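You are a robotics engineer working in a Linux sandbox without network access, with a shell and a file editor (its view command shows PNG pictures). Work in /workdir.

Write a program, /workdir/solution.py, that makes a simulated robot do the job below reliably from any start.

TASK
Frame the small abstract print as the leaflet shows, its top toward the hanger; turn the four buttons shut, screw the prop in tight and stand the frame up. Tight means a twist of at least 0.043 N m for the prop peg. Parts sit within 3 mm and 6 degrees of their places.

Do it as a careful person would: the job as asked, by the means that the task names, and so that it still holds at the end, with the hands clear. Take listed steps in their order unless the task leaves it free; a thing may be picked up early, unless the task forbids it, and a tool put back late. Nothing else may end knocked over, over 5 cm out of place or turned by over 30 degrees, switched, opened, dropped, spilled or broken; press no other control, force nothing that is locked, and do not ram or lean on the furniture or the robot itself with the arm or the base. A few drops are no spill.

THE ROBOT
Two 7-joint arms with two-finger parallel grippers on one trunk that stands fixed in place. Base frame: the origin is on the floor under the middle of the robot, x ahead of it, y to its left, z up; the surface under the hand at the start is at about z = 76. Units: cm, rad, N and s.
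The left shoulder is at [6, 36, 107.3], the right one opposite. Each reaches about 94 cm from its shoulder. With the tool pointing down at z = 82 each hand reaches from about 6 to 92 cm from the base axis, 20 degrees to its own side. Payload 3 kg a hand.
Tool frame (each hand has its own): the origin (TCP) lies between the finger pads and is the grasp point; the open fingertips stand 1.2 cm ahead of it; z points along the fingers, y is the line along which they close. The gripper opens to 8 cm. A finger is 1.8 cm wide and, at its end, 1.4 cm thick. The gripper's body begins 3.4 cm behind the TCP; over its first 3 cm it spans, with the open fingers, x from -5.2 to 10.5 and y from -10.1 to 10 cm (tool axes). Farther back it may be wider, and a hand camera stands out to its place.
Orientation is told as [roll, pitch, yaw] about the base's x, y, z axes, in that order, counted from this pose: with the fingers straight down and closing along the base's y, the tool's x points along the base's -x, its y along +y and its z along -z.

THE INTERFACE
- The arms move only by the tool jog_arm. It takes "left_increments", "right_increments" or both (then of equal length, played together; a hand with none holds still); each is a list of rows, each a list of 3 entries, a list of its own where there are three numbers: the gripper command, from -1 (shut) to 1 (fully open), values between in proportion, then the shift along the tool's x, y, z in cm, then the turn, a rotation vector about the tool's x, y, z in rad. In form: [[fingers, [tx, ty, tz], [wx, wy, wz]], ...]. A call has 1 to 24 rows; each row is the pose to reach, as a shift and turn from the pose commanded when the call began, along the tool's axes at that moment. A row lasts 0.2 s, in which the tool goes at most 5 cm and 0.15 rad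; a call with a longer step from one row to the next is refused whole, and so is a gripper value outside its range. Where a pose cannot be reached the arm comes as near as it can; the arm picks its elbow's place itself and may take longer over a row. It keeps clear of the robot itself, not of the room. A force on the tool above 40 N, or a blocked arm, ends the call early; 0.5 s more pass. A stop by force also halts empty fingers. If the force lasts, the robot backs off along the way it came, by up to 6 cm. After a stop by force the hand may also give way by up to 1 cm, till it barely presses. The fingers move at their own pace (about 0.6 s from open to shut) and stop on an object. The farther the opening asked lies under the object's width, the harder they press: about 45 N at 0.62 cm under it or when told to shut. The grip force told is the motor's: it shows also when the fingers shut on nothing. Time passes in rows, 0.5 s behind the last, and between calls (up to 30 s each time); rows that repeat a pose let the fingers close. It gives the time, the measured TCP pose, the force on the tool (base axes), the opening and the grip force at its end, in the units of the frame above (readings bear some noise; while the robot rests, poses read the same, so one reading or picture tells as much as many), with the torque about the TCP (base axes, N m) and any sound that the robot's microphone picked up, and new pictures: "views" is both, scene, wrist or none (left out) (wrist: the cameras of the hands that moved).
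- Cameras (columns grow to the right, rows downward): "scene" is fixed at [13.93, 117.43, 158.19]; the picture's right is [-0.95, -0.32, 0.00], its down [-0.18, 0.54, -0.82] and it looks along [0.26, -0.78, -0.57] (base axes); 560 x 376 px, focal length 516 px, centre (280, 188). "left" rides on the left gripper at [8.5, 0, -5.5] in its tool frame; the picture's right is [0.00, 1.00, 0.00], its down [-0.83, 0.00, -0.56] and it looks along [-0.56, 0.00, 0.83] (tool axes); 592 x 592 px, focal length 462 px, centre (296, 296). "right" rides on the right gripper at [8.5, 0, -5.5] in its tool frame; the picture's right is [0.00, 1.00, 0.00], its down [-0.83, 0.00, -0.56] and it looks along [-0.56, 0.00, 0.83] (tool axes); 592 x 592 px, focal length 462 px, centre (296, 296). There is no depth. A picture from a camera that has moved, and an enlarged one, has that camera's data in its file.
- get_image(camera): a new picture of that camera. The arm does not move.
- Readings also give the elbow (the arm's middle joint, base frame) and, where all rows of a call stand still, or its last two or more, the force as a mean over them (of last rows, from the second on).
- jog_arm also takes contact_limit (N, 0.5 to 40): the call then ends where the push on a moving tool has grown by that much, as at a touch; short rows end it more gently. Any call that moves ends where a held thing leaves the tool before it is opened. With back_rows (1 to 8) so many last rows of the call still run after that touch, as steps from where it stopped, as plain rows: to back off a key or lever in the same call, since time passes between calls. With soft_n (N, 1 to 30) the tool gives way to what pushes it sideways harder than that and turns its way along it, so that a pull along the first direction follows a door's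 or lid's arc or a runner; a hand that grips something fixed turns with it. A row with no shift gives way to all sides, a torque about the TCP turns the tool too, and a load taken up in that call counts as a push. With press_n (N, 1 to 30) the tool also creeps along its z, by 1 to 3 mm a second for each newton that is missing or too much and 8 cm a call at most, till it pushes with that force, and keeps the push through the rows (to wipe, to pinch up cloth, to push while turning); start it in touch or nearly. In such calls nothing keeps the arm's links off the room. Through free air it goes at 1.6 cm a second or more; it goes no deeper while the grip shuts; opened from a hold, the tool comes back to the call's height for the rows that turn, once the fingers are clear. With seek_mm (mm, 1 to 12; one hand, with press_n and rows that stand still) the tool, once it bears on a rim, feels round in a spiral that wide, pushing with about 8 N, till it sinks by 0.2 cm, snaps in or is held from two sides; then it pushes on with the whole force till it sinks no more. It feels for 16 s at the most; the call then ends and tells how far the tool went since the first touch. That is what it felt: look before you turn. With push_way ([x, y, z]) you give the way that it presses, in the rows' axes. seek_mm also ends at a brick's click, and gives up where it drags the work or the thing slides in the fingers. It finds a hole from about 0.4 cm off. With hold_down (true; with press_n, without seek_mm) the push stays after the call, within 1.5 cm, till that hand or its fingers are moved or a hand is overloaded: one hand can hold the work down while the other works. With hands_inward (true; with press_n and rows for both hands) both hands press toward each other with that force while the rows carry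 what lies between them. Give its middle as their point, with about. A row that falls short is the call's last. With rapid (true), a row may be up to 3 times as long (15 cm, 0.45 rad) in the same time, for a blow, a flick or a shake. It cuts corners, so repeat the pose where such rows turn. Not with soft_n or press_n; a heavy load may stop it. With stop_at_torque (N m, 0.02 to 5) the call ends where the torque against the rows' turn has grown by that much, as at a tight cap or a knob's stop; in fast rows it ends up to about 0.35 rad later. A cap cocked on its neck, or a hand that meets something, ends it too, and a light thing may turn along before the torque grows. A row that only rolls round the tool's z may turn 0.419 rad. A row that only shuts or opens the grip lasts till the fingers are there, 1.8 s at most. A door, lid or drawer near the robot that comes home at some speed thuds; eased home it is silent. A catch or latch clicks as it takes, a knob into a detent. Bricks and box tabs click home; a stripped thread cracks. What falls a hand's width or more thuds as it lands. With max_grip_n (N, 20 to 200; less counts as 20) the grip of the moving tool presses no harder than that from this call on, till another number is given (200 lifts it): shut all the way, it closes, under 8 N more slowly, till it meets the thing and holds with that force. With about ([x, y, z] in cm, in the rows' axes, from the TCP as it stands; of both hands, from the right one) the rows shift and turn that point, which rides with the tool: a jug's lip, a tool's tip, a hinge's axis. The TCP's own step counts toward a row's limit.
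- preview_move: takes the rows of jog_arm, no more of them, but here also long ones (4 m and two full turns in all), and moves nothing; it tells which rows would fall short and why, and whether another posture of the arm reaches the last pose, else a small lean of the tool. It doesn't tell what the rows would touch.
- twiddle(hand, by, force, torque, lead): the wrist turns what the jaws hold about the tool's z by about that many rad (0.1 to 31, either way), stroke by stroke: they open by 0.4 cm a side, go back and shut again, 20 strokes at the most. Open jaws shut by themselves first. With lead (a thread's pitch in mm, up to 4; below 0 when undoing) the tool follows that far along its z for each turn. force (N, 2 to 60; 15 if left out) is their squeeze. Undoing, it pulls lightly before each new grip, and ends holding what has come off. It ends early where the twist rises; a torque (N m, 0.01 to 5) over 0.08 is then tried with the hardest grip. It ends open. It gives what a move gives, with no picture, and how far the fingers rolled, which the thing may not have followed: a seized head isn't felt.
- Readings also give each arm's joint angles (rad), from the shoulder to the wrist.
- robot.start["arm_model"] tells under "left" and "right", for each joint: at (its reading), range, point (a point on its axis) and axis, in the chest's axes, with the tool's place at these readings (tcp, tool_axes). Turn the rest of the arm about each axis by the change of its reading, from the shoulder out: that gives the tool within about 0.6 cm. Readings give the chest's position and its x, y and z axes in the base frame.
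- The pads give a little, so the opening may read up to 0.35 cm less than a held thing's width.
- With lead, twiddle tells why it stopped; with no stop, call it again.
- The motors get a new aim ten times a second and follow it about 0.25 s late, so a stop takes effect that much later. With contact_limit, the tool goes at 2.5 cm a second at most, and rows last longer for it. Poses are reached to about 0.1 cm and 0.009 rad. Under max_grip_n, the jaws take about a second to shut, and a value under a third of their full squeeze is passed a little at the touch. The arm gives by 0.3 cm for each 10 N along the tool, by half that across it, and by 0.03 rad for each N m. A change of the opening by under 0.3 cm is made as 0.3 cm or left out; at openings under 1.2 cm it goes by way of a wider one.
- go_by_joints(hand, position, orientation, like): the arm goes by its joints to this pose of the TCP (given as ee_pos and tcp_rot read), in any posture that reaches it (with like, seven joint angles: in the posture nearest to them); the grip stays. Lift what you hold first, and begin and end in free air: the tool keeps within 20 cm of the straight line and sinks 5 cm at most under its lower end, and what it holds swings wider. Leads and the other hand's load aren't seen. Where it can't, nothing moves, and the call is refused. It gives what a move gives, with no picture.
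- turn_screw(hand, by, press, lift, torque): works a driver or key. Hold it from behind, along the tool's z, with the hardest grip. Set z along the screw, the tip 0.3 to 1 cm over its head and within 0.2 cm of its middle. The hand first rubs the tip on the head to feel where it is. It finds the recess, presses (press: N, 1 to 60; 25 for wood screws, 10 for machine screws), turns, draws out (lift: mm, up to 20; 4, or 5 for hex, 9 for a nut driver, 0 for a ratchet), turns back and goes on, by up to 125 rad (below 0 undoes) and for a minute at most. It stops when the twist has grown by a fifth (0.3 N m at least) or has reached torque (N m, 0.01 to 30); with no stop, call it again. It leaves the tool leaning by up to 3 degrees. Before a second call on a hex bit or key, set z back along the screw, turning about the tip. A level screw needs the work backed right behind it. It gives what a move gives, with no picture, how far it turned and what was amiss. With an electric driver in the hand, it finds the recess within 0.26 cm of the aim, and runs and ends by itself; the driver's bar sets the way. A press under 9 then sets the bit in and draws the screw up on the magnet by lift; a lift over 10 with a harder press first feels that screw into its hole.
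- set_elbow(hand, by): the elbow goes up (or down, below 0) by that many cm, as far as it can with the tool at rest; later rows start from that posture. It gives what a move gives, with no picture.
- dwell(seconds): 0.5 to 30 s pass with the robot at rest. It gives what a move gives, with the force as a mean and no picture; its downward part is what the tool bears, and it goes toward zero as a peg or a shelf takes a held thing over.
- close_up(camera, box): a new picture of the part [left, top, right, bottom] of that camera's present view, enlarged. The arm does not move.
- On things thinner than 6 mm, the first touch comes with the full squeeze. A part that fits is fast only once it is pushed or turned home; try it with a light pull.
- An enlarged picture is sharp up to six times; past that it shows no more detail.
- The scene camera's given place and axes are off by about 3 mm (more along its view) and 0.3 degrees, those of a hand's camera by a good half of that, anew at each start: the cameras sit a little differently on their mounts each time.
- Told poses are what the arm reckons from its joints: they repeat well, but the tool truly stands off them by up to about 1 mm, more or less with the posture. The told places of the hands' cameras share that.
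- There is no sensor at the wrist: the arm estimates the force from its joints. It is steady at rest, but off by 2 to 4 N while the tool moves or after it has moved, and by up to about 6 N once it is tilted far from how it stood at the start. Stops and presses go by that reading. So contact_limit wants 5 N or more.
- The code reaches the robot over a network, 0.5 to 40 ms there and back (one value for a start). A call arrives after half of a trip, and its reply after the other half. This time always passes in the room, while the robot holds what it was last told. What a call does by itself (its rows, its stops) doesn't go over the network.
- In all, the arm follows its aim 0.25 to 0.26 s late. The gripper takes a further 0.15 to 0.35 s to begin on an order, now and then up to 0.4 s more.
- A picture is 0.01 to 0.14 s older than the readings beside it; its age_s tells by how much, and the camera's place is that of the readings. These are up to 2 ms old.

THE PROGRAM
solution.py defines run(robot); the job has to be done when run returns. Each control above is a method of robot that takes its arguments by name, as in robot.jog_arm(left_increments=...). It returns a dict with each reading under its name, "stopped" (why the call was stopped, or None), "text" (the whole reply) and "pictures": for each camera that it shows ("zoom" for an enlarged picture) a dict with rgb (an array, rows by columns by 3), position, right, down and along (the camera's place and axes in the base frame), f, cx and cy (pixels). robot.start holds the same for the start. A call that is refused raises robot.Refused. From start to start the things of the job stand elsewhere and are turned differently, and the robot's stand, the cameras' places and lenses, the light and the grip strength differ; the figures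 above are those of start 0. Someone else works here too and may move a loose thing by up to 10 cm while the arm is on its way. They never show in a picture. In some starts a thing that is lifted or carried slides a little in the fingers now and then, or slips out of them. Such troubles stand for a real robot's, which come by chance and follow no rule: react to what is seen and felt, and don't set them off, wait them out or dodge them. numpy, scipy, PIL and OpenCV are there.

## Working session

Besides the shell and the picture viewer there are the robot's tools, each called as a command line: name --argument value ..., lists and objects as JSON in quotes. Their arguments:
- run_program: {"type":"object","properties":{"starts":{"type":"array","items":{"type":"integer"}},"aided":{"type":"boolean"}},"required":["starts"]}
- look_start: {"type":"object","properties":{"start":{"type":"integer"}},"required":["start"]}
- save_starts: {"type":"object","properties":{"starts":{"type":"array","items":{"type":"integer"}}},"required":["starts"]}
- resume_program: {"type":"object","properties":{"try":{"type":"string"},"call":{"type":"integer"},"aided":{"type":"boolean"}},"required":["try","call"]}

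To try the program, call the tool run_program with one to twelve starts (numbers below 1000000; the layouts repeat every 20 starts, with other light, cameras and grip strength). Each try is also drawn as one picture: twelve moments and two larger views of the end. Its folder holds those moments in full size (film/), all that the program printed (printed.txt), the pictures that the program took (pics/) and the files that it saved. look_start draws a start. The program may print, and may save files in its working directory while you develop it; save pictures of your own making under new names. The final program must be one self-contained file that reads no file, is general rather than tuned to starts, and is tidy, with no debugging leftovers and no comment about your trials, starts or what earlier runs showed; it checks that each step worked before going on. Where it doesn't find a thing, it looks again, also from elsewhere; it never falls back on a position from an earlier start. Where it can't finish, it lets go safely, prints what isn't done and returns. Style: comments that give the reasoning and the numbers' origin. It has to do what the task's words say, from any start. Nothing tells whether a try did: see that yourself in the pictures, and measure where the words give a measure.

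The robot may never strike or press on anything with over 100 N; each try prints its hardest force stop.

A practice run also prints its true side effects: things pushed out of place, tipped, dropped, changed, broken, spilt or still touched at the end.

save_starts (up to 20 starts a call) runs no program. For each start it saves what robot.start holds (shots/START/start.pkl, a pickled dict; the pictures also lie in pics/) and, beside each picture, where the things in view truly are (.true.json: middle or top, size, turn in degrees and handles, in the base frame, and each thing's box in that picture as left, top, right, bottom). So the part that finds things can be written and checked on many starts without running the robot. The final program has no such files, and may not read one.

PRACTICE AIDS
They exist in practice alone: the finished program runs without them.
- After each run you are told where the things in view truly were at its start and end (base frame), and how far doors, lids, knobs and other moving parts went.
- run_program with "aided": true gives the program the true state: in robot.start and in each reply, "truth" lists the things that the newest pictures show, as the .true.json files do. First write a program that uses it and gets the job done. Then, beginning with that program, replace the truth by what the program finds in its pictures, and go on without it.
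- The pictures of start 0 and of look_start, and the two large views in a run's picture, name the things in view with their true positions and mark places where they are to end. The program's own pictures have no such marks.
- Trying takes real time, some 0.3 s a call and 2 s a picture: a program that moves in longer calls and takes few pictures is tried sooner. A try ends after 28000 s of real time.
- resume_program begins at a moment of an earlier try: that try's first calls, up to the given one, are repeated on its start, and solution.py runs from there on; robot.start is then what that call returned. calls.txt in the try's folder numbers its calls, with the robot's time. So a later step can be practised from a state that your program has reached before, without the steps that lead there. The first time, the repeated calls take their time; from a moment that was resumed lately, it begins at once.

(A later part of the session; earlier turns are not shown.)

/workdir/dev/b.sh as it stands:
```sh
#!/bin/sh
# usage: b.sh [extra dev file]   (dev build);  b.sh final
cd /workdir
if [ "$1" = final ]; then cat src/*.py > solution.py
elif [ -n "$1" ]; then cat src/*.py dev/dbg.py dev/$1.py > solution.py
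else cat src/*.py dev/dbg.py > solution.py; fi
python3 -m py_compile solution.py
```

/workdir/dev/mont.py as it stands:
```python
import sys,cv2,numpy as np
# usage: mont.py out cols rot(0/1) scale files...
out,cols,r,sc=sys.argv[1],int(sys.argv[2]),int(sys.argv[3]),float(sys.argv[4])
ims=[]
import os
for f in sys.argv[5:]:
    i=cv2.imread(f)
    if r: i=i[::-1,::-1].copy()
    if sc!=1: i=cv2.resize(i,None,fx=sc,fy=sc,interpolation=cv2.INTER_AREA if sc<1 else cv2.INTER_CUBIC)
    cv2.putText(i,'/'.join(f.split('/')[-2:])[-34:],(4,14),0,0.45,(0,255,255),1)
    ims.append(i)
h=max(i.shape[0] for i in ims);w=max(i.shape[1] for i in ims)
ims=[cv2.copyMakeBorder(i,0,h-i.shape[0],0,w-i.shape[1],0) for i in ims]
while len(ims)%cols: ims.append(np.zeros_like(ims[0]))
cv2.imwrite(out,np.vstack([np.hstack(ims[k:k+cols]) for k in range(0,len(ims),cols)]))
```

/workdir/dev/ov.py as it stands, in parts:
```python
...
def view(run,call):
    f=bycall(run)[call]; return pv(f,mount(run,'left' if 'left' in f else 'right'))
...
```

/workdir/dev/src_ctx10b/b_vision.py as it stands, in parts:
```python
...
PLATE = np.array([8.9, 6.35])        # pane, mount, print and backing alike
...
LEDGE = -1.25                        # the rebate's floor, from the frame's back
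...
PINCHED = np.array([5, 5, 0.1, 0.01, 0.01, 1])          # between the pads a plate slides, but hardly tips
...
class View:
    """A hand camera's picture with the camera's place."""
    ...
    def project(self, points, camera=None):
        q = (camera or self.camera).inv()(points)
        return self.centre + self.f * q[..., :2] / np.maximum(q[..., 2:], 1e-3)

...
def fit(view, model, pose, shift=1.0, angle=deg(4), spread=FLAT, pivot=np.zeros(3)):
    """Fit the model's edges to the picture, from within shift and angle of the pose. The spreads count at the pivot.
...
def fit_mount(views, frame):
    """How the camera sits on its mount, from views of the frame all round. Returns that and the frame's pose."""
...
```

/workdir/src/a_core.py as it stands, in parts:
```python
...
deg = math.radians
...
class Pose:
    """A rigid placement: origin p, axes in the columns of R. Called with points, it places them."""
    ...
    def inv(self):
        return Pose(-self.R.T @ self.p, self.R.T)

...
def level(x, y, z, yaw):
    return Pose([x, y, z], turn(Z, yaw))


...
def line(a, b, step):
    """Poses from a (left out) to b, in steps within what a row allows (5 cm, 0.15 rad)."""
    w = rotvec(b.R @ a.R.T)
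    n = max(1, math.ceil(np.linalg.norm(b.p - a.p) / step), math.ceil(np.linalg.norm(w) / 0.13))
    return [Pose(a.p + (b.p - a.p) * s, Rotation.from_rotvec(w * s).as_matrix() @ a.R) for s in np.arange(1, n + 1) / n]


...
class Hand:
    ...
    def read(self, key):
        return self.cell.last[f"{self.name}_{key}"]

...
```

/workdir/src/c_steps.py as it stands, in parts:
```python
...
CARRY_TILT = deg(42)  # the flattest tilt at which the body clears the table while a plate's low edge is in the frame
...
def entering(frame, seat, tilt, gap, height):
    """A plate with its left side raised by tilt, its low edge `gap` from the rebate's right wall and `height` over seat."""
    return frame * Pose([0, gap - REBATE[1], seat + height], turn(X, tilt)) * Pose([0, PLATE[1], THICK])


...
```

View /workdir/runs/081_start149/film.png

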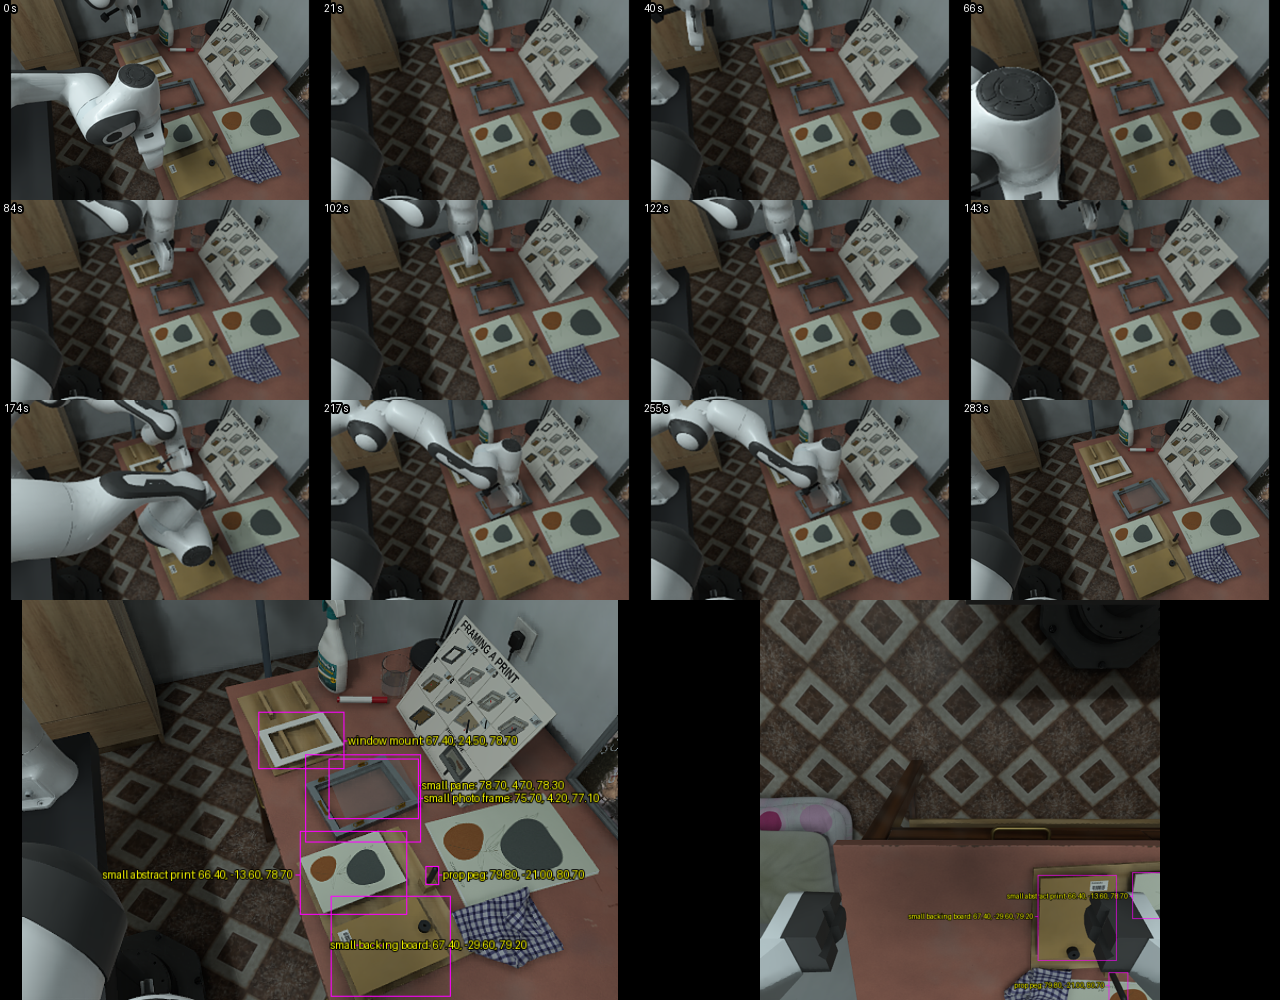

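```bash
cd /workdir; p=runs/081_start149/pics; python3 dev/mont.py dev/m.png 3 0 0.75 $p/124_right.png $p/127_right.png $p/151_left.png $p/154_left.png $p/157_left.png $p/171_left.png; dev/b.sh
```

```text
(no output)
```

View /workdir/dev/m.png

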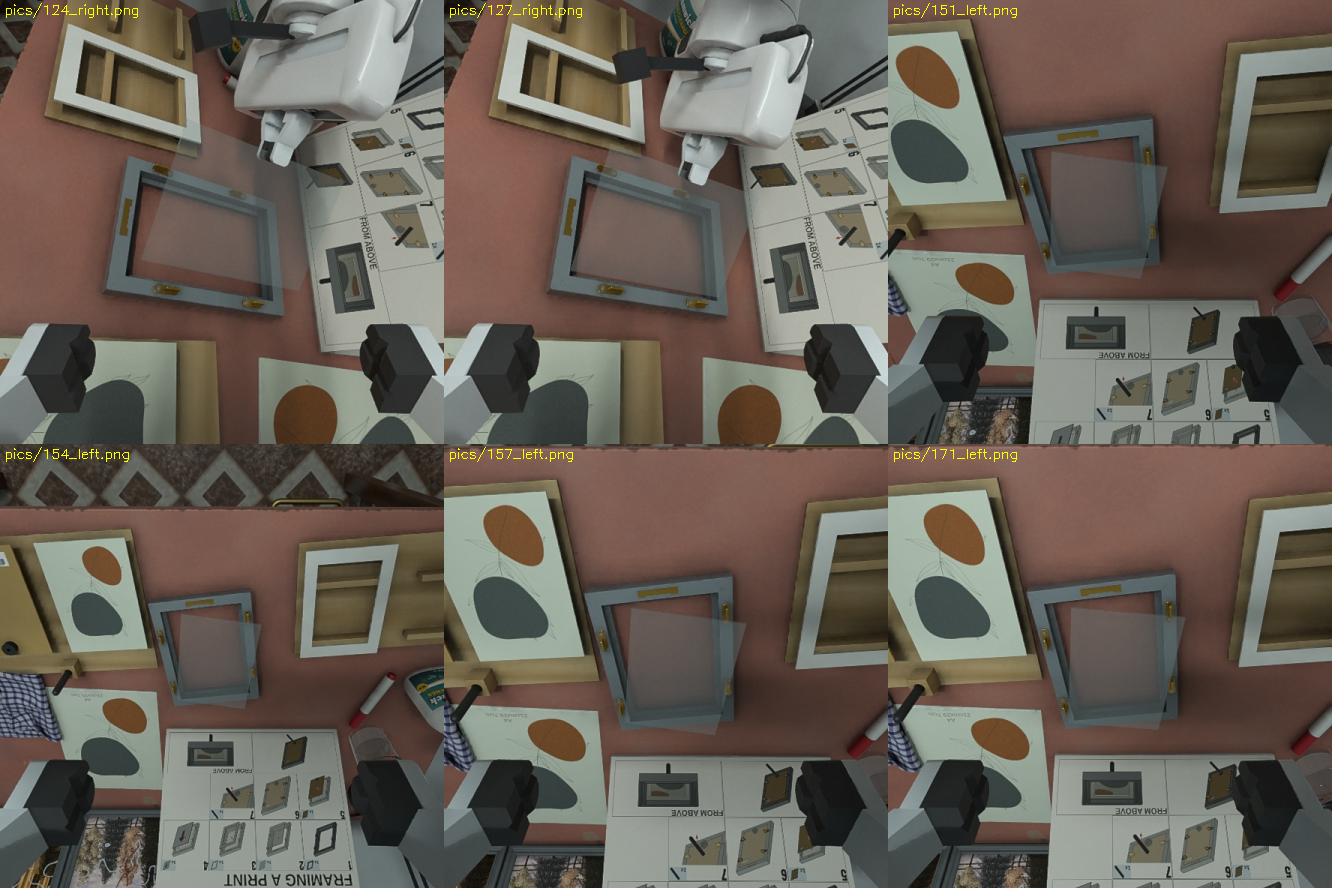

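run_program --starts '[149,140]' --aided true

```text
start 149: the program ran to its end; ended at 766 s after 372 calls; force stops 0; side effects: none; picture: runs/082_start149/film.png
truly, at the start (base frame, cm): small photo frame middle [74.2, 5.7, 77.1], turned 87.0 degrees; small pane middle [66.0, 40.4, 78.7], turned -85.0 degrees; window mount middle [67.3, 24.5, 78.7], turned -85.0 degrees; small abstract print middle [66.5, -13.5, 78.7], turned -87.0 degrees; small backing board middle [67.4, -29.4, 79.2], turned 93.0 degrees; prop peg middle [79.6, -20.8, 80.7], turned -87.0 degrees; pane board middle [66.7, 32.5, 77.3], turned -85.0 degrees; spray bottle trigger middle [82.4, 48.6, 98.5], turned to -0.0 degrees (shut 0.0, open 20.0); upper right turn button middle [68.0, 13.2, 78.6], turned to 0.0 degrees (shut 0.0, open 180.0); spray bottle middle [83.0, 45.0, 89.5], turned -80.0 degrees; print board middle [69.4, -21.3, 77.6], turned -87.0 degrees; lower right turn button middle [78.5, 12.7, 78.6], turned to 0.0 degrees (shut 0.0, open 180.0); dry-wipe marker middle [87.6, 34.6, 76.9], turned -108.0 degrees; upper left turn button middle [69.3, -1.3, 78.6], turned to 0.0 degrees (shut 0.0, open 180.0); left table drawer middle [74.7, 19.0, 67.1], slid to 0.0 (shut 0.0, open 34.0); marker cap middle [92.5, 33.0, 76.9], turned -108.0 degrees
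truly, at the end (base frame, cm): small photo frame middle [75.5, 3.9, 86.3], turned 90.0 degrees; small pane middle [75.5, 4.0, 86.2], turned -90.0 degrees; window mount middle [75.7, 3.9, 86.1], turned -90.0 degrees; small abstract print middle [76.0, 4.0, 86.0], turned -90.0 degrees; small backing board middle [76.8, 3.9, 86.0], turned 90.0 degrees; prop peg middle [78.4, 3.9, 77.7], turned -86.0 degrees
truly, parts that move: spray bottle trigger turns from 0 (shut) to 20 (open) degrees: -0 at the start, -0 to -0 on the way, -0 at the end; upper right turn button turns from 0 (shut) to 180 (open) degrees: 0 at the start, 0 to 92 on the way, 92 at the end; lower right turn button turns from 0 (shut) to 180 (open) degrees: 0 at the start, 0 to 92 on the way, 92 at the end; upper left turn button turns from 0 (shut) to 180 (open) degrees: 0 at the start, 0 to 90.4 on the way, 90.4 at the end; left table drawer slides from 0 (shut) to 340 (open) mm: 0 at the start, 0 to 0 on the way, 0 at the end; lower left turn button turns from 0 (shut) to 180 (open) degrees: 0 at the start, 0 to 88 on the way, 88 at the end; right table drawer slides from 0 (shut) to 340 (open) mm: 0 at the start, 0 to 0 on the way, 0 at the end
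31 SHORT right [ 72.8  14.8 102.9] [ 68.6  11.8 104.4]  can: row 8 (row 8: the arm is stretched; short by 1.0 cm and 0.087 rad)']
135 STOP ['put_mount'] stopped in row 4 (left hand): the held thing left the tool; the commanded pose i
The print is framed and the frame stands.
draw(-0.1 0.7) pinch1.37  -0.07 -0.06  0.75 0.77 -0.07 -0.08 draw(-1.0 0.6) pinch1.35 ih(0.3 -0.6)  -0.05 -0.09  0.01 0.02 b-0 b3 b4 b4 pm0.09 pm0.08 pm0.01 pm0.03 tilt 38/0.93 tilt 109/0.66

start 140: the program ran to its end; ended at 743 s after 364 calls; force stops 0; side effects: none; picture: runs/082_start140/film.png
truly, at the start (base frame, cm): small photo frame middle [51.3, 15.6, 77.1], turned 83.0 degrees; small pane middle [48.0, 50.0, 78.7], turned -90.0 degrees; window mount middle [48.0, 34.0, 78.7], turned -90.0 degrees; small abstract print middle [45.9, -6.7, 78.7], turned -89.0 degrees; small backing board middle [46.1, -22.7, 79.2], turned 91.0 degrees; prop peg middle [58.8, -14.5, 80.7], turned -89.0 degrees; checked cloth middle [69.9, -23.2, 76.6], its own corners [[76.4, -27.8, 76.5], [78.1, -30.6, 76.3], [78.6, -30.0, 76.1], [70.2, -22.1, 77.0]], 26% lying open; print board middle [48.5, -14.7, 77.6], turned -89.0 degrees; sand abstract print middle [80.6, -8.3, 76.0], its own corners [[66.5, 3.1, 76.0], [65.2, -17.9, 76.0], [94.8, -19.7, 76.0], [96.1, 1.3, 76.0]], 100% lying open; kitten print middle [80.9, -8.2, 76.1], its own corners [[66.6, 3.1, 76.1], [65.5, -17.9, 76.1], [95.1, -19.4, 76.1], [96.2, 1.5, 76.1]], 100% lying open; rust abstract print middle [81.1, -8.1, 76.1], its own corners [[66.7, 3.1, 76.1], [65.7, -17.9, 76.1], [95.4, -19.2, 76.1], [96.4, 1.8, 76.1]], 100% lying open; lower left turn button middle [56.4, 7.7, 78.6], turned to 0.0 degrees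 (shut 0.0, open 180.0); upper right turn button middle [45.7, 23.5, 78.6], turned to 0.0 degrees (shut 0.0, open 180.0); lower right turn button middle [56.1, 22.2, 78.6], turned to 0.0 degrees (shut 0.0, open 180.0); pane board middle [48.0, 42.0, 77.3], turned -90.0 degrees; upper left turn button middle [46.0, 8.9, 78.6], turned to 0.0 degrees (shut 0.0, open 180.0)
truly, at the end (base frame, cm): small photo frame middle [60.6, 13.4, 86.3], turned 90.0 degrees; small pane middle [60.6, 13.5, 86.2], turned -90.0 degrees; window mount middle [60.9, 13.5, 86.1], turned -90.0 degrees; small abstract print middle [61.2, 13.5, 86.0], turned -90.0 degrees; small backing board middle [62.0, 13.4, 85.9], turned 90.0 degrees; prop peg middle [63.6, 13.4, 77.7], turned -85.0 degrees; spray bottle trigger middle [62.4, 58.6, 98.5], turned to -0.0 degrees (shut 0.0, open 20.0); spray bottle middle [63.0, 55.0, 89.5], turned -80.0 degrees; pane board middle [48.0, 42.0, 77.3], turned -90.0 degrees
truly, parts that move: lower left turn button turns from 0 (shut) to 180 (open) degrees: 0 at the start, 0 to 88.5 on the way, 88.5 at the end; upper right turn button turns from 0 (shut) to 180 (open) degrees: 0 at the start, 0 to 90.2 on the way, 90.2 at the end; lower right turn button turns from 0 (shut) to 180 (open) degrees: 0 at the start, 0 to 91.4 on the way, 91.4 at the end; upper left turn button turns from 0 (shut) to 180 (open) degrees: 0 at the start, 0 to 89.3 on the way, 89.3 at the end; left table drawer slides from 0 (shut) to 340 (open) mm: 0 at the start, 0 to 0 on the way, 0 at the end; spray bottle trigger turns from 0 (shut) to 20 (open) degrees: -0 at the start, -0 to -0 on the way, -0 at the end; right table drawer slides from 0 (shut) to 340 (open) mm: 0 at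 the start, 0 to 0 on the way, 0 at the end
28 SHORT right [ 54.   15.9 103.9] [ 53.4  15.9 104.3]  can: row 6 (row 6: the arm is stretched; short by 0.7 cm and 0.017 rad)']
The print is framed and the frame stands.
draw(-0.0 0.7) pinch1.47 ih(-0.1 -0.4)  0.06 0.04  0.04 0.05 draw(-1.2 0.7) pinch1.44 ih(-0.3 -0.8)  0.03 0.04  0.02 0.01 b-0 b3 b4 b4 pm0.10 pm0.06 pm0.01 tilt 38/0.87 tilt 109/0.83
```

```bash
cd /workdir; grep -n "" runs/082_start149/log.txt | grep -A22 -m1 "pic left look_down<measure<measure_plate" >/dev/null; awk '/^12[6-9] |^13[0-9] |^14[0-5] /,0' runs/082_start149/log.txt | head -60 | cut -c1-220
cat > solution.py <<'E'
def run(robot):
    s=robot.start
    print({k:s[k] for k in ('left_ee_pos','left_ft_force','left_opening','stopped')})
    o=robot.get_image(camera='right')
    for t in o['truth']:
        if t['name'] in('small photo frame','small pane'): print(t['name'],t['centre'],t['yaw'],t['tilt'])
E
```

```text
126 l jog offer_up<put_mount [78.47 10.52 85.99] F [ 1.7  0.3 -1.2] w 1.65 q [0.3, 1.0, 0.2, 1.0, -0.3, 1.2, 0.5] 
128 pic right in_hand<offer_up<put_mount
    fit mount_edges [78.46  5.24 84.65] -0.29 d [0.   0.02 0.12] [-0.23  0.06 -0.01] [0.3  0.7  0.64 0.79]
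    fit mount_edges [78.46  5.24 84.65] -0.29 d [0.   0.02 0.12] [-0.23  0.06 -0.01] [0.3  0.7  0.64 0.79]
    fit mount_edges [78.46  5.24 84.65] -0.29 d [0.   0.02 0.12] [-0.23  0.06 -0.01] [0.3  0.7  0.64 0.79]
    fit full_frame_edges [78.47  4.99 78.2 ] -0.16 d [ 0.   -0.01 -0.  ] [ 0.    0.   -0.01] [0.5 1.  0.6 1. ]
    still True [0.5 1.  0.6 1. ] [ 0.   -0.01 -0.  ] -0.01
      T mount [78.4, 5.3, 79.8] -90.0 9 [78.5, 81.0]
129 l jog line_up<offer_up [78.5  10.56 81.41] F [ 1.1 -0.1 -0.6] w 1.65 q [0.3, 1.1, 0.2, 1.0, -0.4, 1.1, 0.5] 
131 pic right in_hand<line_up<offer_up
    fit mount_edges [78.41  5.23 80.04] -0.22 d [-0.08 -0.03  0.04] [-0.02  0.1  -0.  ] [0.4  0.6  0.79 0.57]
    fit mount_edges [78.41  5.23 80.04] -0.22 d [-0.08 -0.03  0.04] [-0.03  0.09 -0.01] [0.4  0.6  0.79 0.57]
    fit mount_edges [78.41  5.23 80.04] -0.22 d [-0.08 -0.03  0.04] [-0.02  0.09 -0.  ] [0.4  0.6  0.79 0.57]
132 l jog line_up<offer_up [78.52 10.6  81.31] F [ 1.   0.2 -1.2] w 1.65 q [0.3, 1.1, 0.2, 1.0, -0.3, 1.1, 0.5] 
134 pic right in_hand<line_up<offer_up
    fit mount_edges [78.45  5.25 79.97] -0.22 d [ 0.01 -0.01  0.01] [-0.02 -0.   -0.  ] [0.4  0.6  0.79 0.57]
    fit mount_edges [78.45  5.25 79.97] -0.22 d [ 0.01 -0.01  0.01] [-0.02  0.   -0.  ] [0.4  0.6  0.79 0.57]
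    fit mount_edges [78.45  5.25 79.97] -0.22 d [ 0.01 -0.01  0.01] [-0.02 -0.   -0.  ] [0.4  0.6  0.79 0.57]
    fit full_frame_edges [78.46  4.99 78.2 ] -0.14 d [-0.01 -0.01 -0.  ] [0.   0.   0.01] [0.62 1.   0.1  1.  ]
    still True [0.62 1.   0.1  1.  ] [-0.01 -0.01 -0.  ] 0.01
      T mount [78.5, 5.3, 77.9] -90.0 4 [77.3, 78.5]
135 l jog put_mount [78.6  10.59 80.64] F [0.6 0.3 0.2] w 1.08 q [0.3, 1.1, 0.2, 1.0, -0.3, 1.1, 0.5] stopped in row 4 (left hand): the held thing left the tool; the commanded pose is now the measured one
136 l jog put_mount [78.59 10.59 80.64] F [0.5 0.2 0.2] w 3.19 q [0.3, 1.1, 0.2, 1.0, -0.3, 1.1, 0.5] 
137 l jog put_mount [78.56 10.61 83.57] F [ 1.6  1.7 -1. ] w 3.19 q [0.3, 1.1, 0.2, 1.0, -0.3, 1.2, 0.5] 
138 l jog feel<<genexpr> [77.52  4.99 80.06] F [ 0.8  0.2 -1.5] w 7.62 q [0.3, 1.1, 0.2, 1.0, -0.3, 1.0, 0.5] 
139 l jog feel<<genexpr> [77.6   5.01 79.5 ] F [ 0.3  0.6 -0.3] w 7.62 q [0.3, 1.2, 0.2, 1.0, -0.3, 1.0, 0.5] stopped in row 10 (left hand): the force on the tool changed by as much as was asked; the commanded pose now l
    feel 0.75
140 l jog feel<<genexpr> [73.88  5.   80.  ] F [-0.2  0.4  0.6] w 7.62 q [0.2, 1.0, 0.3, 1.3, -0.3, 0.9, 0.5] 
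141 l jog feel<<genexpr> [73.94  4.95 79.52] F [ 0.3  0.8 -0.8] w 7.62 q [0.3, 1.0, 0.2, 1.3, -0.3, 0.9, 0.6] stopped in row 10 (left hand): the force on the tool changed by as much as was asked; the commanded pose now l
    feel 0.77
      T mount [78.5, 5.1, 77.4] -90.0 0 [77.3, 77.6]
142 l jog settle<put_mount [74.88  4.82 79.28] F [ 0.5  1.1 -0.7] w 7.62 q [0.3, 1.0, 0.2, 1.2, -0.3, 0.9, 0.5] 
143 l jog settle<put_mount [74.98  4.9  89.16] F [ 1.4  0.2 -1.4] w 7.62 q [0.2, 0.9, 0.3, 1.2, -0.2, 1.1, 0.5] 
145 r jog unwind<park [ 34.98 -35.92 116.79] F [ 2.   1.1 -2.1] w 8.0 q [-0.1, -0.7, 0.0, 2.4, 0.0, 1.7, -0.0] 
146 r go_ unwind<park [ 35.   -35.99 116.7 ] F [ 2.7  0.2 -2.3] w 8.0 q [-0.1, -0.7, 0.1, 2.4, 0.0, 1.7, -0.1] 
147 r jog park<settle [ 34.95 -50.03 116.7 ] F [ 2.3  0.7 -0.7] w 8.0 q [-0.2, -0.6, -0.1, 2.4, -0.2, 1.6, -0.3] 
148 l jog look_down<measure [ 60.87   5.18 107.99] F [ 0.4  1.2 -0.2] w 7.62 q [0.2, 0.2, 0.3, 1.8, -0.1, 1.1, 0.6] 
150 pic left look_down<measure<measure_frame
    fit frame_edges [78.38  4.97 78.2 ] -0.10 d [-0.09 -0.03  0.  ] [-0.   -0.    0.04] [1.   1.   1.   0.89]
151 l jog feel<<genexpr> [77.54  4.97 79.98] F [0.  0.9 1.2] w 7.62 q [0.3, 1.1, 0.2, 1.0, -0.2, 1.0, 0.5] 
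152 l jog feel<<genexpr> [77.52  4.99 78.68] F [1.6 1.5 1.3] w 7.62 q [0.3, 1.2, 0.2, 1.0, -0.2, 1.0, 0.5] 
    feel -0.07
153 l jog feel<<genexpr> [73.79  5.02 79.9 ] F [ 1.1  1.3 -0.5] w 7.62 q [0.3, 1.0, 0.2, 1.3, -0.2, 0.9, 0.5] 
154 l jog feel<<genexpr> [73.9   5.02 78.67] F [0.  0.5 2.1] w 7.62 q [0.3, 1.0, 0.2, 1.3, -0.2, 0.9, 0.5] 
    feel -0.08
155 l jog settle<put_mount [73.84  5.04 88.61] F [ 1.2  0.1 -0.8] w 7.62 q [0.3, 0.8, 0.2, 1.3, -0.2, 1.0, 0.5] 
156 l jog unwind<pick_by_edge [ 35.04  12.27 116.7 ] F [ 0.3  2.1 -0.8] w 7.62 q [0.2, -0.5, 0.4, 2.3, 0.3, 1.6, 0.4] 
157 l go_ unwind<pick_by_edge [ 34.96  11.99 116.6 ] F [ 1.7  1.8 -0.6] w 7.62 q [0.0, -0.5, 0.5, 2.2, 0.3, 1.6, 0.4] 
158 l jog look_down<measure [ 59.25  -6.9  106.09] F [ 0.7  0.8 -0.6] w 7.62 q [0.1, 0.5, 0.6, 1.5, 0.0, 1.2, 0.6] 
160 pic left look_down<measure<measure_plate
    fit cool_edges [ 66.48 -13.51  78.9 ] 3.35 d [-0.31 -0.23 -0.  ] [-0.    0.   -0.01] [1. 1. 1. 1.]
161 l jog draw<pick_by_edge [ 66.46 -13.47  80.69] F [-0.1  1.3 -2.2] w 6.02 q [0.5, 1.1, 0.3, 1.0, -0.3, 1.1, 0.9] 
162 l jog land<draw [ 66.52 -13.51  80.02] F [ 0.4 -0.2  1.4] w 6.0 q [0.5, 1.2, 0.3, 1.0, -0.3, 1.1, 0.9] 
      T print [65.8, -13.1, 78.7] -87.0 0 [78.6, 78.9]
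163 l jog draw<pick_by_edge [ 65.58 -12.87  80.02] F [ 2.6 -0.5  1.9] w 6.02 q [0.5, 1.1, 0.3, 1.1, -0.4, 1.0, 0.9] 
164 l jog draw<pick_by_edge [ 65.45 -12.97  87.97] F [ 1.3  1.4 -0.6] w 6.02 q [0.5, 1.0, 0.4, 1.1, -0.3, 1.1, 0.9] 
165 l jog unwind<pick_by_edge [ 34.96  11.91 116.53] F [ 0.9 -0.3 -1.6] w 6.02 q [0.1, -0.5, 0.4, 2.3, 0.3, 1.6, 0.4] 
166 l go_ unwind<pick_by_edge [ 34.94  12.   116.66] F [ 0.1  1.8 -1. ] w 6.02 q [0.0, -0.5, 0.5, 2.2, 0.3, 1.6, 0.4] 
167 l jog look_down<measure [ 58.92  -6.54 105.89] F [ 0.6  0.2 -0.3] w 6.02 q [0.1, 0.5, 0.6, 1.5, 0.0, 1.3, 0.6] 
169 pic left look_down<measure<measure_plate
```

resume_program --try "081_start149" --call 108 --aided true

```text
start 149: the program ran to its end; ended at 181 s after 1 calls; force stops 0; side effects: none; picture: runs/083_start149/film.png
truly, at the start (base frame, cm): small photo frame middle [74.2, 5.7, 77.1], turned 87.0 degrees; small pane middle [66.0, 40.4, 78.7], turned -85.0 degrees; window mount middle [67.3, 24.5, 78.7], turned -85.0 degrees; small abstract print middle [66.5, -13.5, 78.7], turned -87.0 degrees; small backing board middle [67.4, -29.4, 79.2], turned 93.0 degrees; prop peg middle [79.6, -20.8, 80.7], turned -87.0 degrees; pane board middle [66.7, 32.5, 77.3], turned -85.0 degrees; spray bottle trigger middle [82.4, 48.6, 98.5], turned to -0.0 degrees (shut 0.0, open 20.0); upper right turn button middle [68.0, 13.2, 78.6], turned to 0.0 degrees (shut 0.0, open 180.0); spray bottle middle [83.0, 45.0, 89.5], turned -80.0 degrees; print board middle [69.4, -21.3, 77.6], turned -87.0 degrees; lower right turn button middle [78.5, 12.7, 78.6], turned to 0.0 degrees (shut 0.0, open 180.0); dry-wipe marker middle [87.6, 34.6, 76.9], turned -108.0 degrees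; upper left turn button middle [69.3, -1.3, 78.6], turned to 0.0 degrees (shut 0.0, open 180.0); left table drawer middle [74.7, 19.0, 67.1], slid to 0.0 (shut 0.0, open 34.0); marker cap middle [92.5, 33.0, 76.9], turned -108.0 degrees
truly, at the end (base frame, cm): small photo frame middle [76.7, 2.6, 77.1], turned 97.0 degrees; small pane middle [77.4, 4.4, 78.9], turned -96.0 degrees; window mount middle [67.4, 24.5, 78.7], turned -85.0 degrees; small abstract print middle [66.4, -13.6, 78.7], turned -87.0 degrees; small backing board middle [67.4, -29.6, 79.2], turned 93.0 degrees; prop peg middle [79.8, -21.0, 80.7], turned -87.0 degrees; lower right turn button middle [79.9, 10.2, 78.6], turned to -0.0 degrees (shut 0.0, open 180.0); upper right turn button middle [69.4, 9.0, 78.6], turned to -0.0 degrees (shut 0.0, open 180.0); lower left turn button middle [83.6, -3.8, 78.6], turned to 0.0 degrees (shut 0.0, open 180.0); upper left turn button middle [73.1, -5.1, 78.6], turned to 0.0 degrees (shut 0.0, open 180.0); left table drawer middle [74.7, 19.0, 67.1], slid to 0.0 (shut 0.0, open 34.0); framing leaflet middle [105.0, 11.8, 88.4], turned -90.0 degrees; pane board middle [66.7, 32.5, 77.3], turned -85.0 degrees; dry-wipe marker middle [87.6, 34.6, 76.9], turned -108.0 degrees; print board middle [69.4, -21.5, 77.6], turned -87.0 degrees; marker cap middle [92.5, 33.0, 76.9], turned -108.0 degrees
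truly, parts that move: spray bottle trigger turns from 0 (shut) to 20 (open) degrees: -0 at the start, -0 to -0 on the way, -0 at the end; upper right turn button turns from 0 (shut) to 180 (open) degrees: 0 at the start, 0 to 0 on the way, -0 at the end; lower right turn button turns from 0 (shut) to 180 (open) degrees: 0 at the start, 0 to 0 on the way, -0 at the end; upper left turn button turns from 0 (shut) to 180 (open) degrees: 0 at the start, 0 to 0 on the way, 0 at the end; left table drawer slides from 0 (shut) to 340 (open) mm: 0 at the start, 0 to 0 on the way, 0 at the end; lower left turn button turns from 0 (shut) to 180 (open) degrees: 0 at the start, 0 to 0 on the way, 0 at the end
{'left_ee_pos': [78.26, 10.32, 85.05], 'left_ft_force': [-0.7, -0.3, 0.3], 'left_opening': 5.51, 'stopped': None}
small photo frame [76.7, 2.6, 77.1] 97.0 0
small pane [77.4, 4.4, 78.9] -96.0 7
```

resume_program --try "081_start149" --call 103 --aided true

```text
start 149: the program ran to its end; ended at 172 s after 1 calls; force stops 0; side effects: fr pane is still touched; picture: runs/084_start149/film.png
truly, at the start (base frame, cm): small photo frame middle [74.2, 5.7, 77.1], turned 87.0 degrees; small pane middle [66.0, 40.4, 78.7], turned -85.0 degrees; window mount middle [67.3, 24.5, 78.7], turned -85.0 degrees; small abstract print middle [66.5, -13.5, 78.7], turned -87.0 degrees; small backing board middle [67.4, -29.4, 79.2], turned 93.0 degrees; prop peg middle [79.6, -20.8, 80.7], turned -87.0 degrees; pane board middle [66.7, 32.5, 77.3], turned -85.0 degrees; spray bottle trigger middle [82.4, 48.6, 98.5], turned to -0.0 degrees (shut 0.0, open 20.0); upper right turn button middle [68.0, 13.2, 78.6], turned to 0.0 degrees (shut 0.0, open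 180.0); spray bottle middle [83.0, 45.0, 89.5], turned -80.0 degrees; print board middle [69.4, -21.3, 77.6], turned -87.0 degrees; lower right turn button middle [78.5, 12.7, 78.6], turned to 0.0 degrees (shut 0.0, open 180.0); dry-wipe marker middle [87.6, 34.6, 76.9], turned -108.0 degrees; upper left turn button middle [69.3, -1.3, 78.6], turned to 0.0 degrees (shut 0.0, open 180.0); left table drawer middle [74.7, 19.0, 67.1], slid to 0.0 (shut 0.0, open 34.0); marker cap middle [92.5, 33.0, 76.9], turned -108.0 degrees
truly, at the end (base frame, cm): small photo frame middle [78.5, 5.7, 77.1], turned 90.0 degrees; small pane middle [78.3, 4.3, 83.1], turned -90.0 degrees; window mount middle [67.4, 24.5, 78.7], turned -85.0 degrees; small abstract print middle [66.5, -13.5, 78.7], turned -87.0 degrees; small backing board middle [67.4, -29.4, 79.2], turned 93.0 degrees; prop peg middle [79.6, -20.8, 80.7], turned -87.0 degrees; lower right turn button middle [82.5, 12.9, 78.6], turned to 0.0 degrees (shut 0.0, open 180.0); upper right turn button middle [72.0, 12.9, 78.6], turned to 0.0 degrees (shut 0.0, open 180.0); upper left turn button middle [73.9, -1.5, 78.6], turned to 0.0 degrees (shut 0.0, open 180.0); lower left turn button middle [84.4, -1.5, 78.6], turned to 0.0 degrees (shut 0.0, open 180.0); left table drawer middle [74.7, 19.0, 67.1], slid to 0.0 (shut 0.0, open 34.0); framing leaflet middle [105.0, 11.8, 88.4], turned -90.0 degrees; print board middle [69.4, -21.3, 77.6], turned -87.0 degrees; pane board middle [66.7, 32.5, 77.3], turned -85.0 degrees; dry-wipe marker middle [87.6, 34.6, 76.9], turned -108.0 degrees; marker cap middle [92.5, 33.0, 76.9], turned -108.0 degrees
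truly, parts that move: spray bottle trigger turns from 0 (shut) to 20 (open) degrees: -0 at the start, -0 to -0 on the way, -0 at the end; upper right turn button turns from 0 (shut) to 180 (open) degrees: 0 at the start, 0 to 0 on the way, 0 at the end; lower right turn button turns from 0 (shut) to 180 (open) degrees: 0 at the start, 0 to 0 on the way, 0 at the end; upper left turn button turns from 0 (shut) to 180 (open) degrees: 0 at the start, 0 to 0 on the way, 0 at the end; left table drawer slides from 0 (shut) to 340 (open) mm: 0 at the start, 0 to 0 on the way, 0 at the end; lower left turn button turns from 0 (shut) to 180 (open) degrees: 0 at the start, 0 to 0 on the way, 0 at the end
{'left_ee_pos': [78.31, 9.25, 87.55], 'left_ft_force': [0.3, -0.2, 2.0], 'left_opening': 0.25, 'stopped': None}
small photo frame [78.5, 5.7, 77.1] 90.0 0
small pane [78.3, 4.3, 83.1] -90.0 43
```

resume_program --try "081_start149" --call 105 --aided true

```text
start 149: the program ran to its end; ended at 175 s after 1 calls; force stops 0; side effects: fr pane is still touched; picture: runs/085_start149/film.png
truly, at the start (base frame, cm): small photo frame middle [74.2, 5.7, 77.1], turned 87.0 degrees; small pane middle [66.0, 40.4, 78.7], turned -85.0 degrees; window mount middle [67.3, 24.5, 78.7], turned -85.0 degrees; small abstract print middle [66.5, -13.5, 78.7], turned -87.0 degrees; small backing board middle [67.4, -29.4, 79.2], turned 93.0 degrees; prop peg middle [79.6, -20.8, 80.7], turned -87.0 degrees; pane board middle [66.7, 32.5, 77.3], turned -85.0 degrees; spray bottle trigger middle [82.4, 48.6, 98.5], turned to -0.0 degrees (shut 0.0, open 20.0); upper right turn button middle [68.0, 13.2, 78.6], turned to 0.0 degrees (shut 0.0, open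 180.0); spray bottle middle [83.0, 45.0, 89.5], turned -80.0 degrees; print board middle [69.4, -21.3, 77.6], turned -87.0 degrees; lower right turn button middle [78.5, 12.7, 78.6], turned to 0.0 degrees (shut 0.0, open 180.0); dry-wipe marker middle [87.6, 34.6, 76.9], turned -108.0 degrees; upper left turn button middle [69.3, -1.3, 78.6], turned to 0.0 degrees (shut 0.0, open 180.0); left table drawer middle [74.7, 19.0, 67.1], slid to 0.0 (shut 0.0, open 34.0); marker cap middle [92.5, 33.0, 76.9], turned -108.0 degrees
truly, at the end (base frame, cm): small photo frame middle [76.7, 2.6, 77.1], turned 97.0 degrees; small pane middle [77.6, 4.1, 81.1], turned -96.0 degrees; window mount middle [67.4, 24.5, 78.7], turned -85.0 degrees; small abstract print middle [66.4, -13.6, 78.7], turned -87.0 degrees; small backing board middle [67.4, -29.6, 79.2], turned 93.0 degrees; prop peg middle [79.8, -21.0, 80.7], turned -87.0 degrees; lower right turn button middle [79.8, 10.3, 78.6], turned to 0.0 degrees (shut 0.0, open 180.0); upper right turn button middle [69.4, 9.0, 78.6], turned to 0.0 degrees (shut 0.0, open 180.0); lower left turn button middle [83.6, -3.8, 78.6], turned to 0.0 degrees (shut 0.0, open 180.0); upper left turn button middle [73.2, -5.1, 78.6], turned to 0.0 degrees (shut 0.0, open 180.0); framing leaflet middle [105.0, 11.8, 88.4], turned -90.0 degrees; pane board middle [66.7, 32.5, 77.3], turned -85.0 degrees; print board middle [69.4, -21.5, 77.6], turned -87.0 degrees; marker cap middle [92.5, 33.0, 76.9], turned -108.0 degrees; tumbler middle [98.0, 36.0, 80.6], turned -90.0 degrees; spray bottle middle [83.0, 45.0, 89.5], turned -80.0 degrees
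truly, parts that move: spray bottle trigger turns from 0 (shut) to 20 (open) degrees: -0 at the start, -0 to -0 on the way, -0 at the end; upper right turn button turns from 0 (shut) to 180 (open) degrees: 0 at the start, 0 to 0 on the way, 0 at the end; lower right turn button turns from 0 (shut) to 180 (open) degrees: 0 at the start, 0 to 0 on the way, 0 at the end; upper left turn button turns from 0 (shut) to 180 (open) degrees: 0 at the start, 0 to 0 on the way, 0 at the end; left table drawer slides from 0 (shut) to 340 (open) mm: 0 at the start, 0 to 0 on the way, 0 at the end; lower left turn button turns from 0 (shut) to 180 (open) degrees: 0 at the start, 0 to 0 on the way, 0 at the end
{'left_ee_pos': [78.3, 9.0, 85.81], 'left_ft_force': [-0.2, 1.5, 0.8], 'left_opening': 1.56, 'stopped': None}
small photo frame [76.7, 2.6, 77.1] 97.0 0
small pane [77.6, 4.1, 81.1] -96.0 39
```

```bash
cd /workdir; awk '/^9[0-9] |^10[0-9] /,0' runs/082_start149/log.txt | head -34 | cut -c1-200
```

```text
90 l jog pinch_up<pick_by_edge [65.42 47.79 81.58] F [-0.2  0.6  0.3] w 3.31 q [-0.7, 0.7, 0.4, 1.9, 0.5, 0.9, -0.6] 
91 l jog pinch_up<pick_by_edge [65.55 46.1  79.12] F [ 0.2  0.2 -0.6] w 3.31 q [-0.6, 0.7, 0.4, 1.9, 0.5, 0.8, -0.6] 
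      T pane [66.1, 40.8, 78.9] -86.0 1 [78.6, 79.2]
92 l jog pinch_up<pick_by_edge [65.69 46.11 79.39] F [0.  0.  6.3] w 2.17 q [-0.6, 0.7, 0.4, 1.9, 0.5, 0.8, -0.6] 
      T pane [66.1, 39.3, 82.2] -85.0 41 [77.9, 86.5]
93 l jog pinch_up<pick_by_edge [65.77 43.95 86.2 ] F [-0.5 -0.4  1.3] w 0.27 q [-0.8, 0.7, 0.5, 1.9, 0.6, 1.0, -0.7] 
      T pane [66.1, 39.4, 87.1] -85.0 42 [82.7, 91.5]
94 l jog pinch_up<pick_by_edge [65.76 44.   91.18] F [0.7 1.  0.6] w 0.27 q [-0.8, 0.6, 0.5, 1.9, 0.6, 1.1, -0.6] 
95 r jog measure<measure_frame [ 66.95 -11.49 102.4 ] F [ 3.4  2.4 -0.2] w 8.0 q [0.1, 0.3, 0.2, 2.0, 1.5, 0.9, 0.4] 
97 pic right measure<measure_frame<watch_frame
    fit frame_edges [78.48  5.54 78.2 ] -0.18 d [0.11 0.04 0.  ] [ 0. -0. -0.] [1. 1. 1. 1.]
      T pane [78.5, 4.1, 87.3] -90.0 42 [82.9, 91.7]
98 l jog offer_up<lay_in [78.5   8.75 91.4 ] F [-0.4  1.4  0.7] w 0.27 q [-0.2, 0.9, 0.5, 1.3, 0.5, 0.9, -0.2] 
100 pic right in_hand<offer_up<lay_in
    fit cool_edges [78.64  4.13 87.41] -0.12 d [0.11 0.05 0.03] [ 0.11  0.03 -0.19] [0.83 0.83 0.75 0.88]
    fit cool_edges [78.64  4.13 87.41] -0.11 d [0.11 0.05 0.03] [ 0.12  0.04 -0.19] [0.83 0.83 0.75 0.88]
    fit cool_edges [78.64  4.13 87.41] -0.11 d [0.11 0.05 0.03] [ 0.11  0.03 -0.19] [0.83 0.83 0.75 0.88]
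    fit full_frame_edges [78.48  5.53 78.2 ] -0.16 d [-0. -0. -0.] [0.   0.   0.02] [1. 1. 1. 1.]
    still True [1. 1. 1. 1.] [-0. -0. -0.] 0.02
      T pane [78.4, 4.2, 83.1] -90.0 42 [78.6, 87.5]
101 l jog line_up<offer_up [78.37  8.76 87.15] F [1.1 0.2 0.3] w 0.27 q [-0.1, 1.0, 0.5, 1.3, 0.5, 0.8, -0.2] 
103 pic right in_hand<line_up<offer_up
    fit cool_edges [78.46  4.07 83.2 ] -0.13 d [-0.03  0.01  0.05] [-0.45 -0.22  0.18] [0.83 1.   0.88 0.88]
    fit cool_edges [78.46  4.07 83.2 ] -0.13 d [-0.03  0.01  0.05] [-0.45 -0.22  0.18] [1.   1.   0.88 0.88]
    fit cool_edges [78.46  4.07 83.2 ] -0.13 d [-0.03  0.01  0.05] [-0.45 -0.21  0.18] [0.83 1.   0.88 0.88]
    fit full_frame_edges [78.48  5.53 78.2 ] -0.17 d [-0.   -0.01 -0.  ] [0.   0.   0.01] [1.  1.  0.9 1. ]
    still True [1.  1.  0.9 1. ] [-0.   -0.01 -0.  ] 0.01
      T pane [78.4, 3.9, 81.4] -90.0 42 [77.0, 85.8]
104 l jog lay_in<put_pane [78.36  8.48 85.46] F [0.4 1.4 1.1] w 0.27 q [-0.1, 1.0, 0.5, 1.3, 0.5, 0.8, -0.2] 
      T pane [78.4, 4.0, 81.1] -90.0 40 [77.0, 85.3]
105 l jog lay_in<put_pane [78.37  8.47 85.49] F [0.5 1.5 1. ] w 1.46 q [-0.1, 1.0, 0.5, 1.3, 0.5, 0.8, -0.2] 
      T frame [78.4, 5.0, 77.1] 90.0 0 [76.0, 78.3]
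      T pane [78.4, 5.0, 77.1] -90.0 0 [77.0, 77.3]
106 l jog lay_in<put_pane [78.42  9.16 81.06] F [ 2.4  0.9 -0.4] w 5.55 q [0.2, 1.0, 0.2, 1.2, 0.2, 0.8, 0.1] 
```

```bash
cd /workdir; dev/b.sh final; cat runs/081_start149/pics/127_right.json | head -c 900; echo; cat > dev/rp.py <<'E'
import json,sys
exec(open('/workdir/src/a_core.py').read()); exec(open('/workdir/src/b_vision.py').read()); exec(open('/workdir/src/c_steps.py').read())
np.set_printoptions(precision=2,suppress=True,linewidth=200)
def load(run,name,me=Pose([0,0,0])):
    p='/workdir/runs/%s/pics/%s'%(run,name); j=json.load(open(p+'.json'))
    j['rgb']=cv2.imread(p+'.png')[:,:,::-1]
    return View(j,me)
def ps(p): return '%s yaw %.2f rpy %s'%(p.p,math.degrees(p.yaw),Rotation.from_matrix(p.R).as_euler('xyz',degrees=True))
def overlay(view,items,box,sc=3):
    l,t,r,b=box
    im=cv2.resize(view.rgb[t:b,l:r,::-1].astype(np.uint8),None,fx=sc,fy=sc,interpolation=cv2.INTER_CUBIC)
    for model,pose,col in items:
        for m,run,out,tint in model(pose.inv()(view.camera.p)):
            a,c=(view.project(pose([m-run*.3,m+run*.3]))-[l,t])*sc-0.5
            cv2.line(im,tuple((a*16).astype(int)),tuple((c*16).astype(int)),col,1,cv2.LINE_AA,4)
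    return im
E
cat > dev/r1.py <<'E'
exec(open('/workdir/dev/rp.py').read())
R='081_start149'
fr=level(74.2,5.7,78.2,deg(-3))
me,fr=fit_mount([load(R,n+'_right') for n in('037','041','044','048')],fr); print(ps(me),ps(fr))
v=load(R,'121_right',me); fr,h=fit(v,frame_edges,level(78.5,5.6,78.2,0)); print('frame',ps(fr),h)
ims=[]
for n,(gap,ht) in(('124',(0.5,6)),('127',(0.45,0.5-LEDGE))):
    v=load(R,n+'_right',me); g=entering(fr,LEDGE,CARRY_TILT,gap,ht); print('guess',ps(g))
    for reach in(0.25,0.8,2):
      for sp in (PINCHED,np.array([5,5,0.3,0.03,0.03,1])):
        p,h=fit(v,cool_edges,g,reach,deg(5)*reach,sp,np.array([0,6.2,-.15])); d=g.inv()*p
        print(n,reach,ps(d),h,'low edge',fr.inv()(p([0,-PLATE[1],0])))
    p,h=fit(v,cool_edges,g,.25,deg(1.2),PINCHED,np.array([0,6.2,-.15]))
    ims.append(overlay(v,[(cool_edges,p,(0,255,0))],(150,150,430,410),2.4))
cv2.imwrite('/workdir/dev/m.png',np.hstack(ims))
E
python3 dev/r1.py
```

```text
{"position": [61.99, -12.49, 111.18], "right": [0.8708, -0.0015, 0.4917], "down": [0.2331, -0.8791, -0.4157], "along": [0.4329, 0.4766, -0.7652], "f": 462.2, "cx": 296.0, "cy": 296.0, "age_s": 0.034}
[-0.1  -0.06  0.08] yaw -0.03 rpy [ 0.21 -0.15 -0.03] [74.19  5.65 78.2 ] yaw -3.00 rpy [ 0.  0. -3.]
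frame [78.48  5.7  78.2 ] yaw -0.11 rpy [ 0.   -0.   -0.11] [1. 1. 1. 1.]
guess [78.47  4.26 87.42] yaw -0.11 rpy [42.   -0.   -0.11]
124 0.25 [ 0.14 -0.07 -0.  ] yaw -0.31 rpy [ 0.11 -0.11 -0.31] [0.67 0.83 0.   0.  ] low edge [ 0.11 -6.19  4.92]
124 0.25 [ 0.15 -0.07 -0.01] yaw -0.26 rpy [ 0.36 -0.25 -0.26] [0.67 0.83 0.   0.  ] low edge [ 0.12 -6.17  4.89]
124 0.8 [ 0.15 -0.39 -0.02] yaw -0.09 rpy [ 0.28 -0.03 -0.09] [0.83 0.83 0.75 0.88] low edge [ 0.14 -6.4   4.68]
124 0.8 [ 0.15 -0.39 -0.01] yaw -0.09 rpy [ 0.43 -0.03 -0.09] [0.83 0.83 0.75 0.88] low edge [ 0.14 -6.4   4.67]
124 2 [ 0.15 -0.39 -0.02] yaw -0.10 rpy [ 0.27 -0.04 -0.1 ] [0.83 0.83 0.75 0.88] low edge [ 0.14 -6.4   4.68]
124 2 [ 0.15 -0.39 -0.01] yaw -0.09 rpy [ 0.43 -0.04 -0.09] [0.83 0.83 0.75 0.88] low edge [ 0.14 -6.4   4.67]
guess [78.47  4.21 83.17] yaw -0.11 rpy [42.   -0.   -0.11]
127 0.25 [-0.03  0.05  0.03] yaw -0.04 rpy [-0.17 -0.21 -0.04] [0.83 1.   0.75 1.  ] low edge [-0.04 -6.2   0.79]
127 0.25 [-0.04  0.06  0.05] yaw -0.04 rpy [-0.33 -0.24 -0.04] [0.83 1.   0.75 1.  ] low edge [-0.04 -6.22  0.82]
127 0.8 [-0.03  0.05  0.03] yaw -0.04 rpy [-0.17 -0.21 -0.04] [0.83 1.   0.75 1.  ] low edge [-0.04 -6.2   0.79]
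127 0.8 [-0.04  0.06  0.05] yaw -0.04 rpy [-0.33 -0.24 -0.04] [0.83 1.   0.75 1.  ] low edge [-0.05 -6.22  0.82]
127 2 [-0.03 -2.08  0.05] yaw -0.20 rpy [-0.16  0.61 -0.2 ] [0.67 0.67 0.75 1.  ] low edge [-0.05 -7.79 -0.61]
127 2 [-0.09 -2.04  0.18] yaw -0.23 rpy [-0.15  0.73 -0.23] [0.67 0.67 0.75 1.  ] low edge [-0.11 -7.85 -0.5 ]
```

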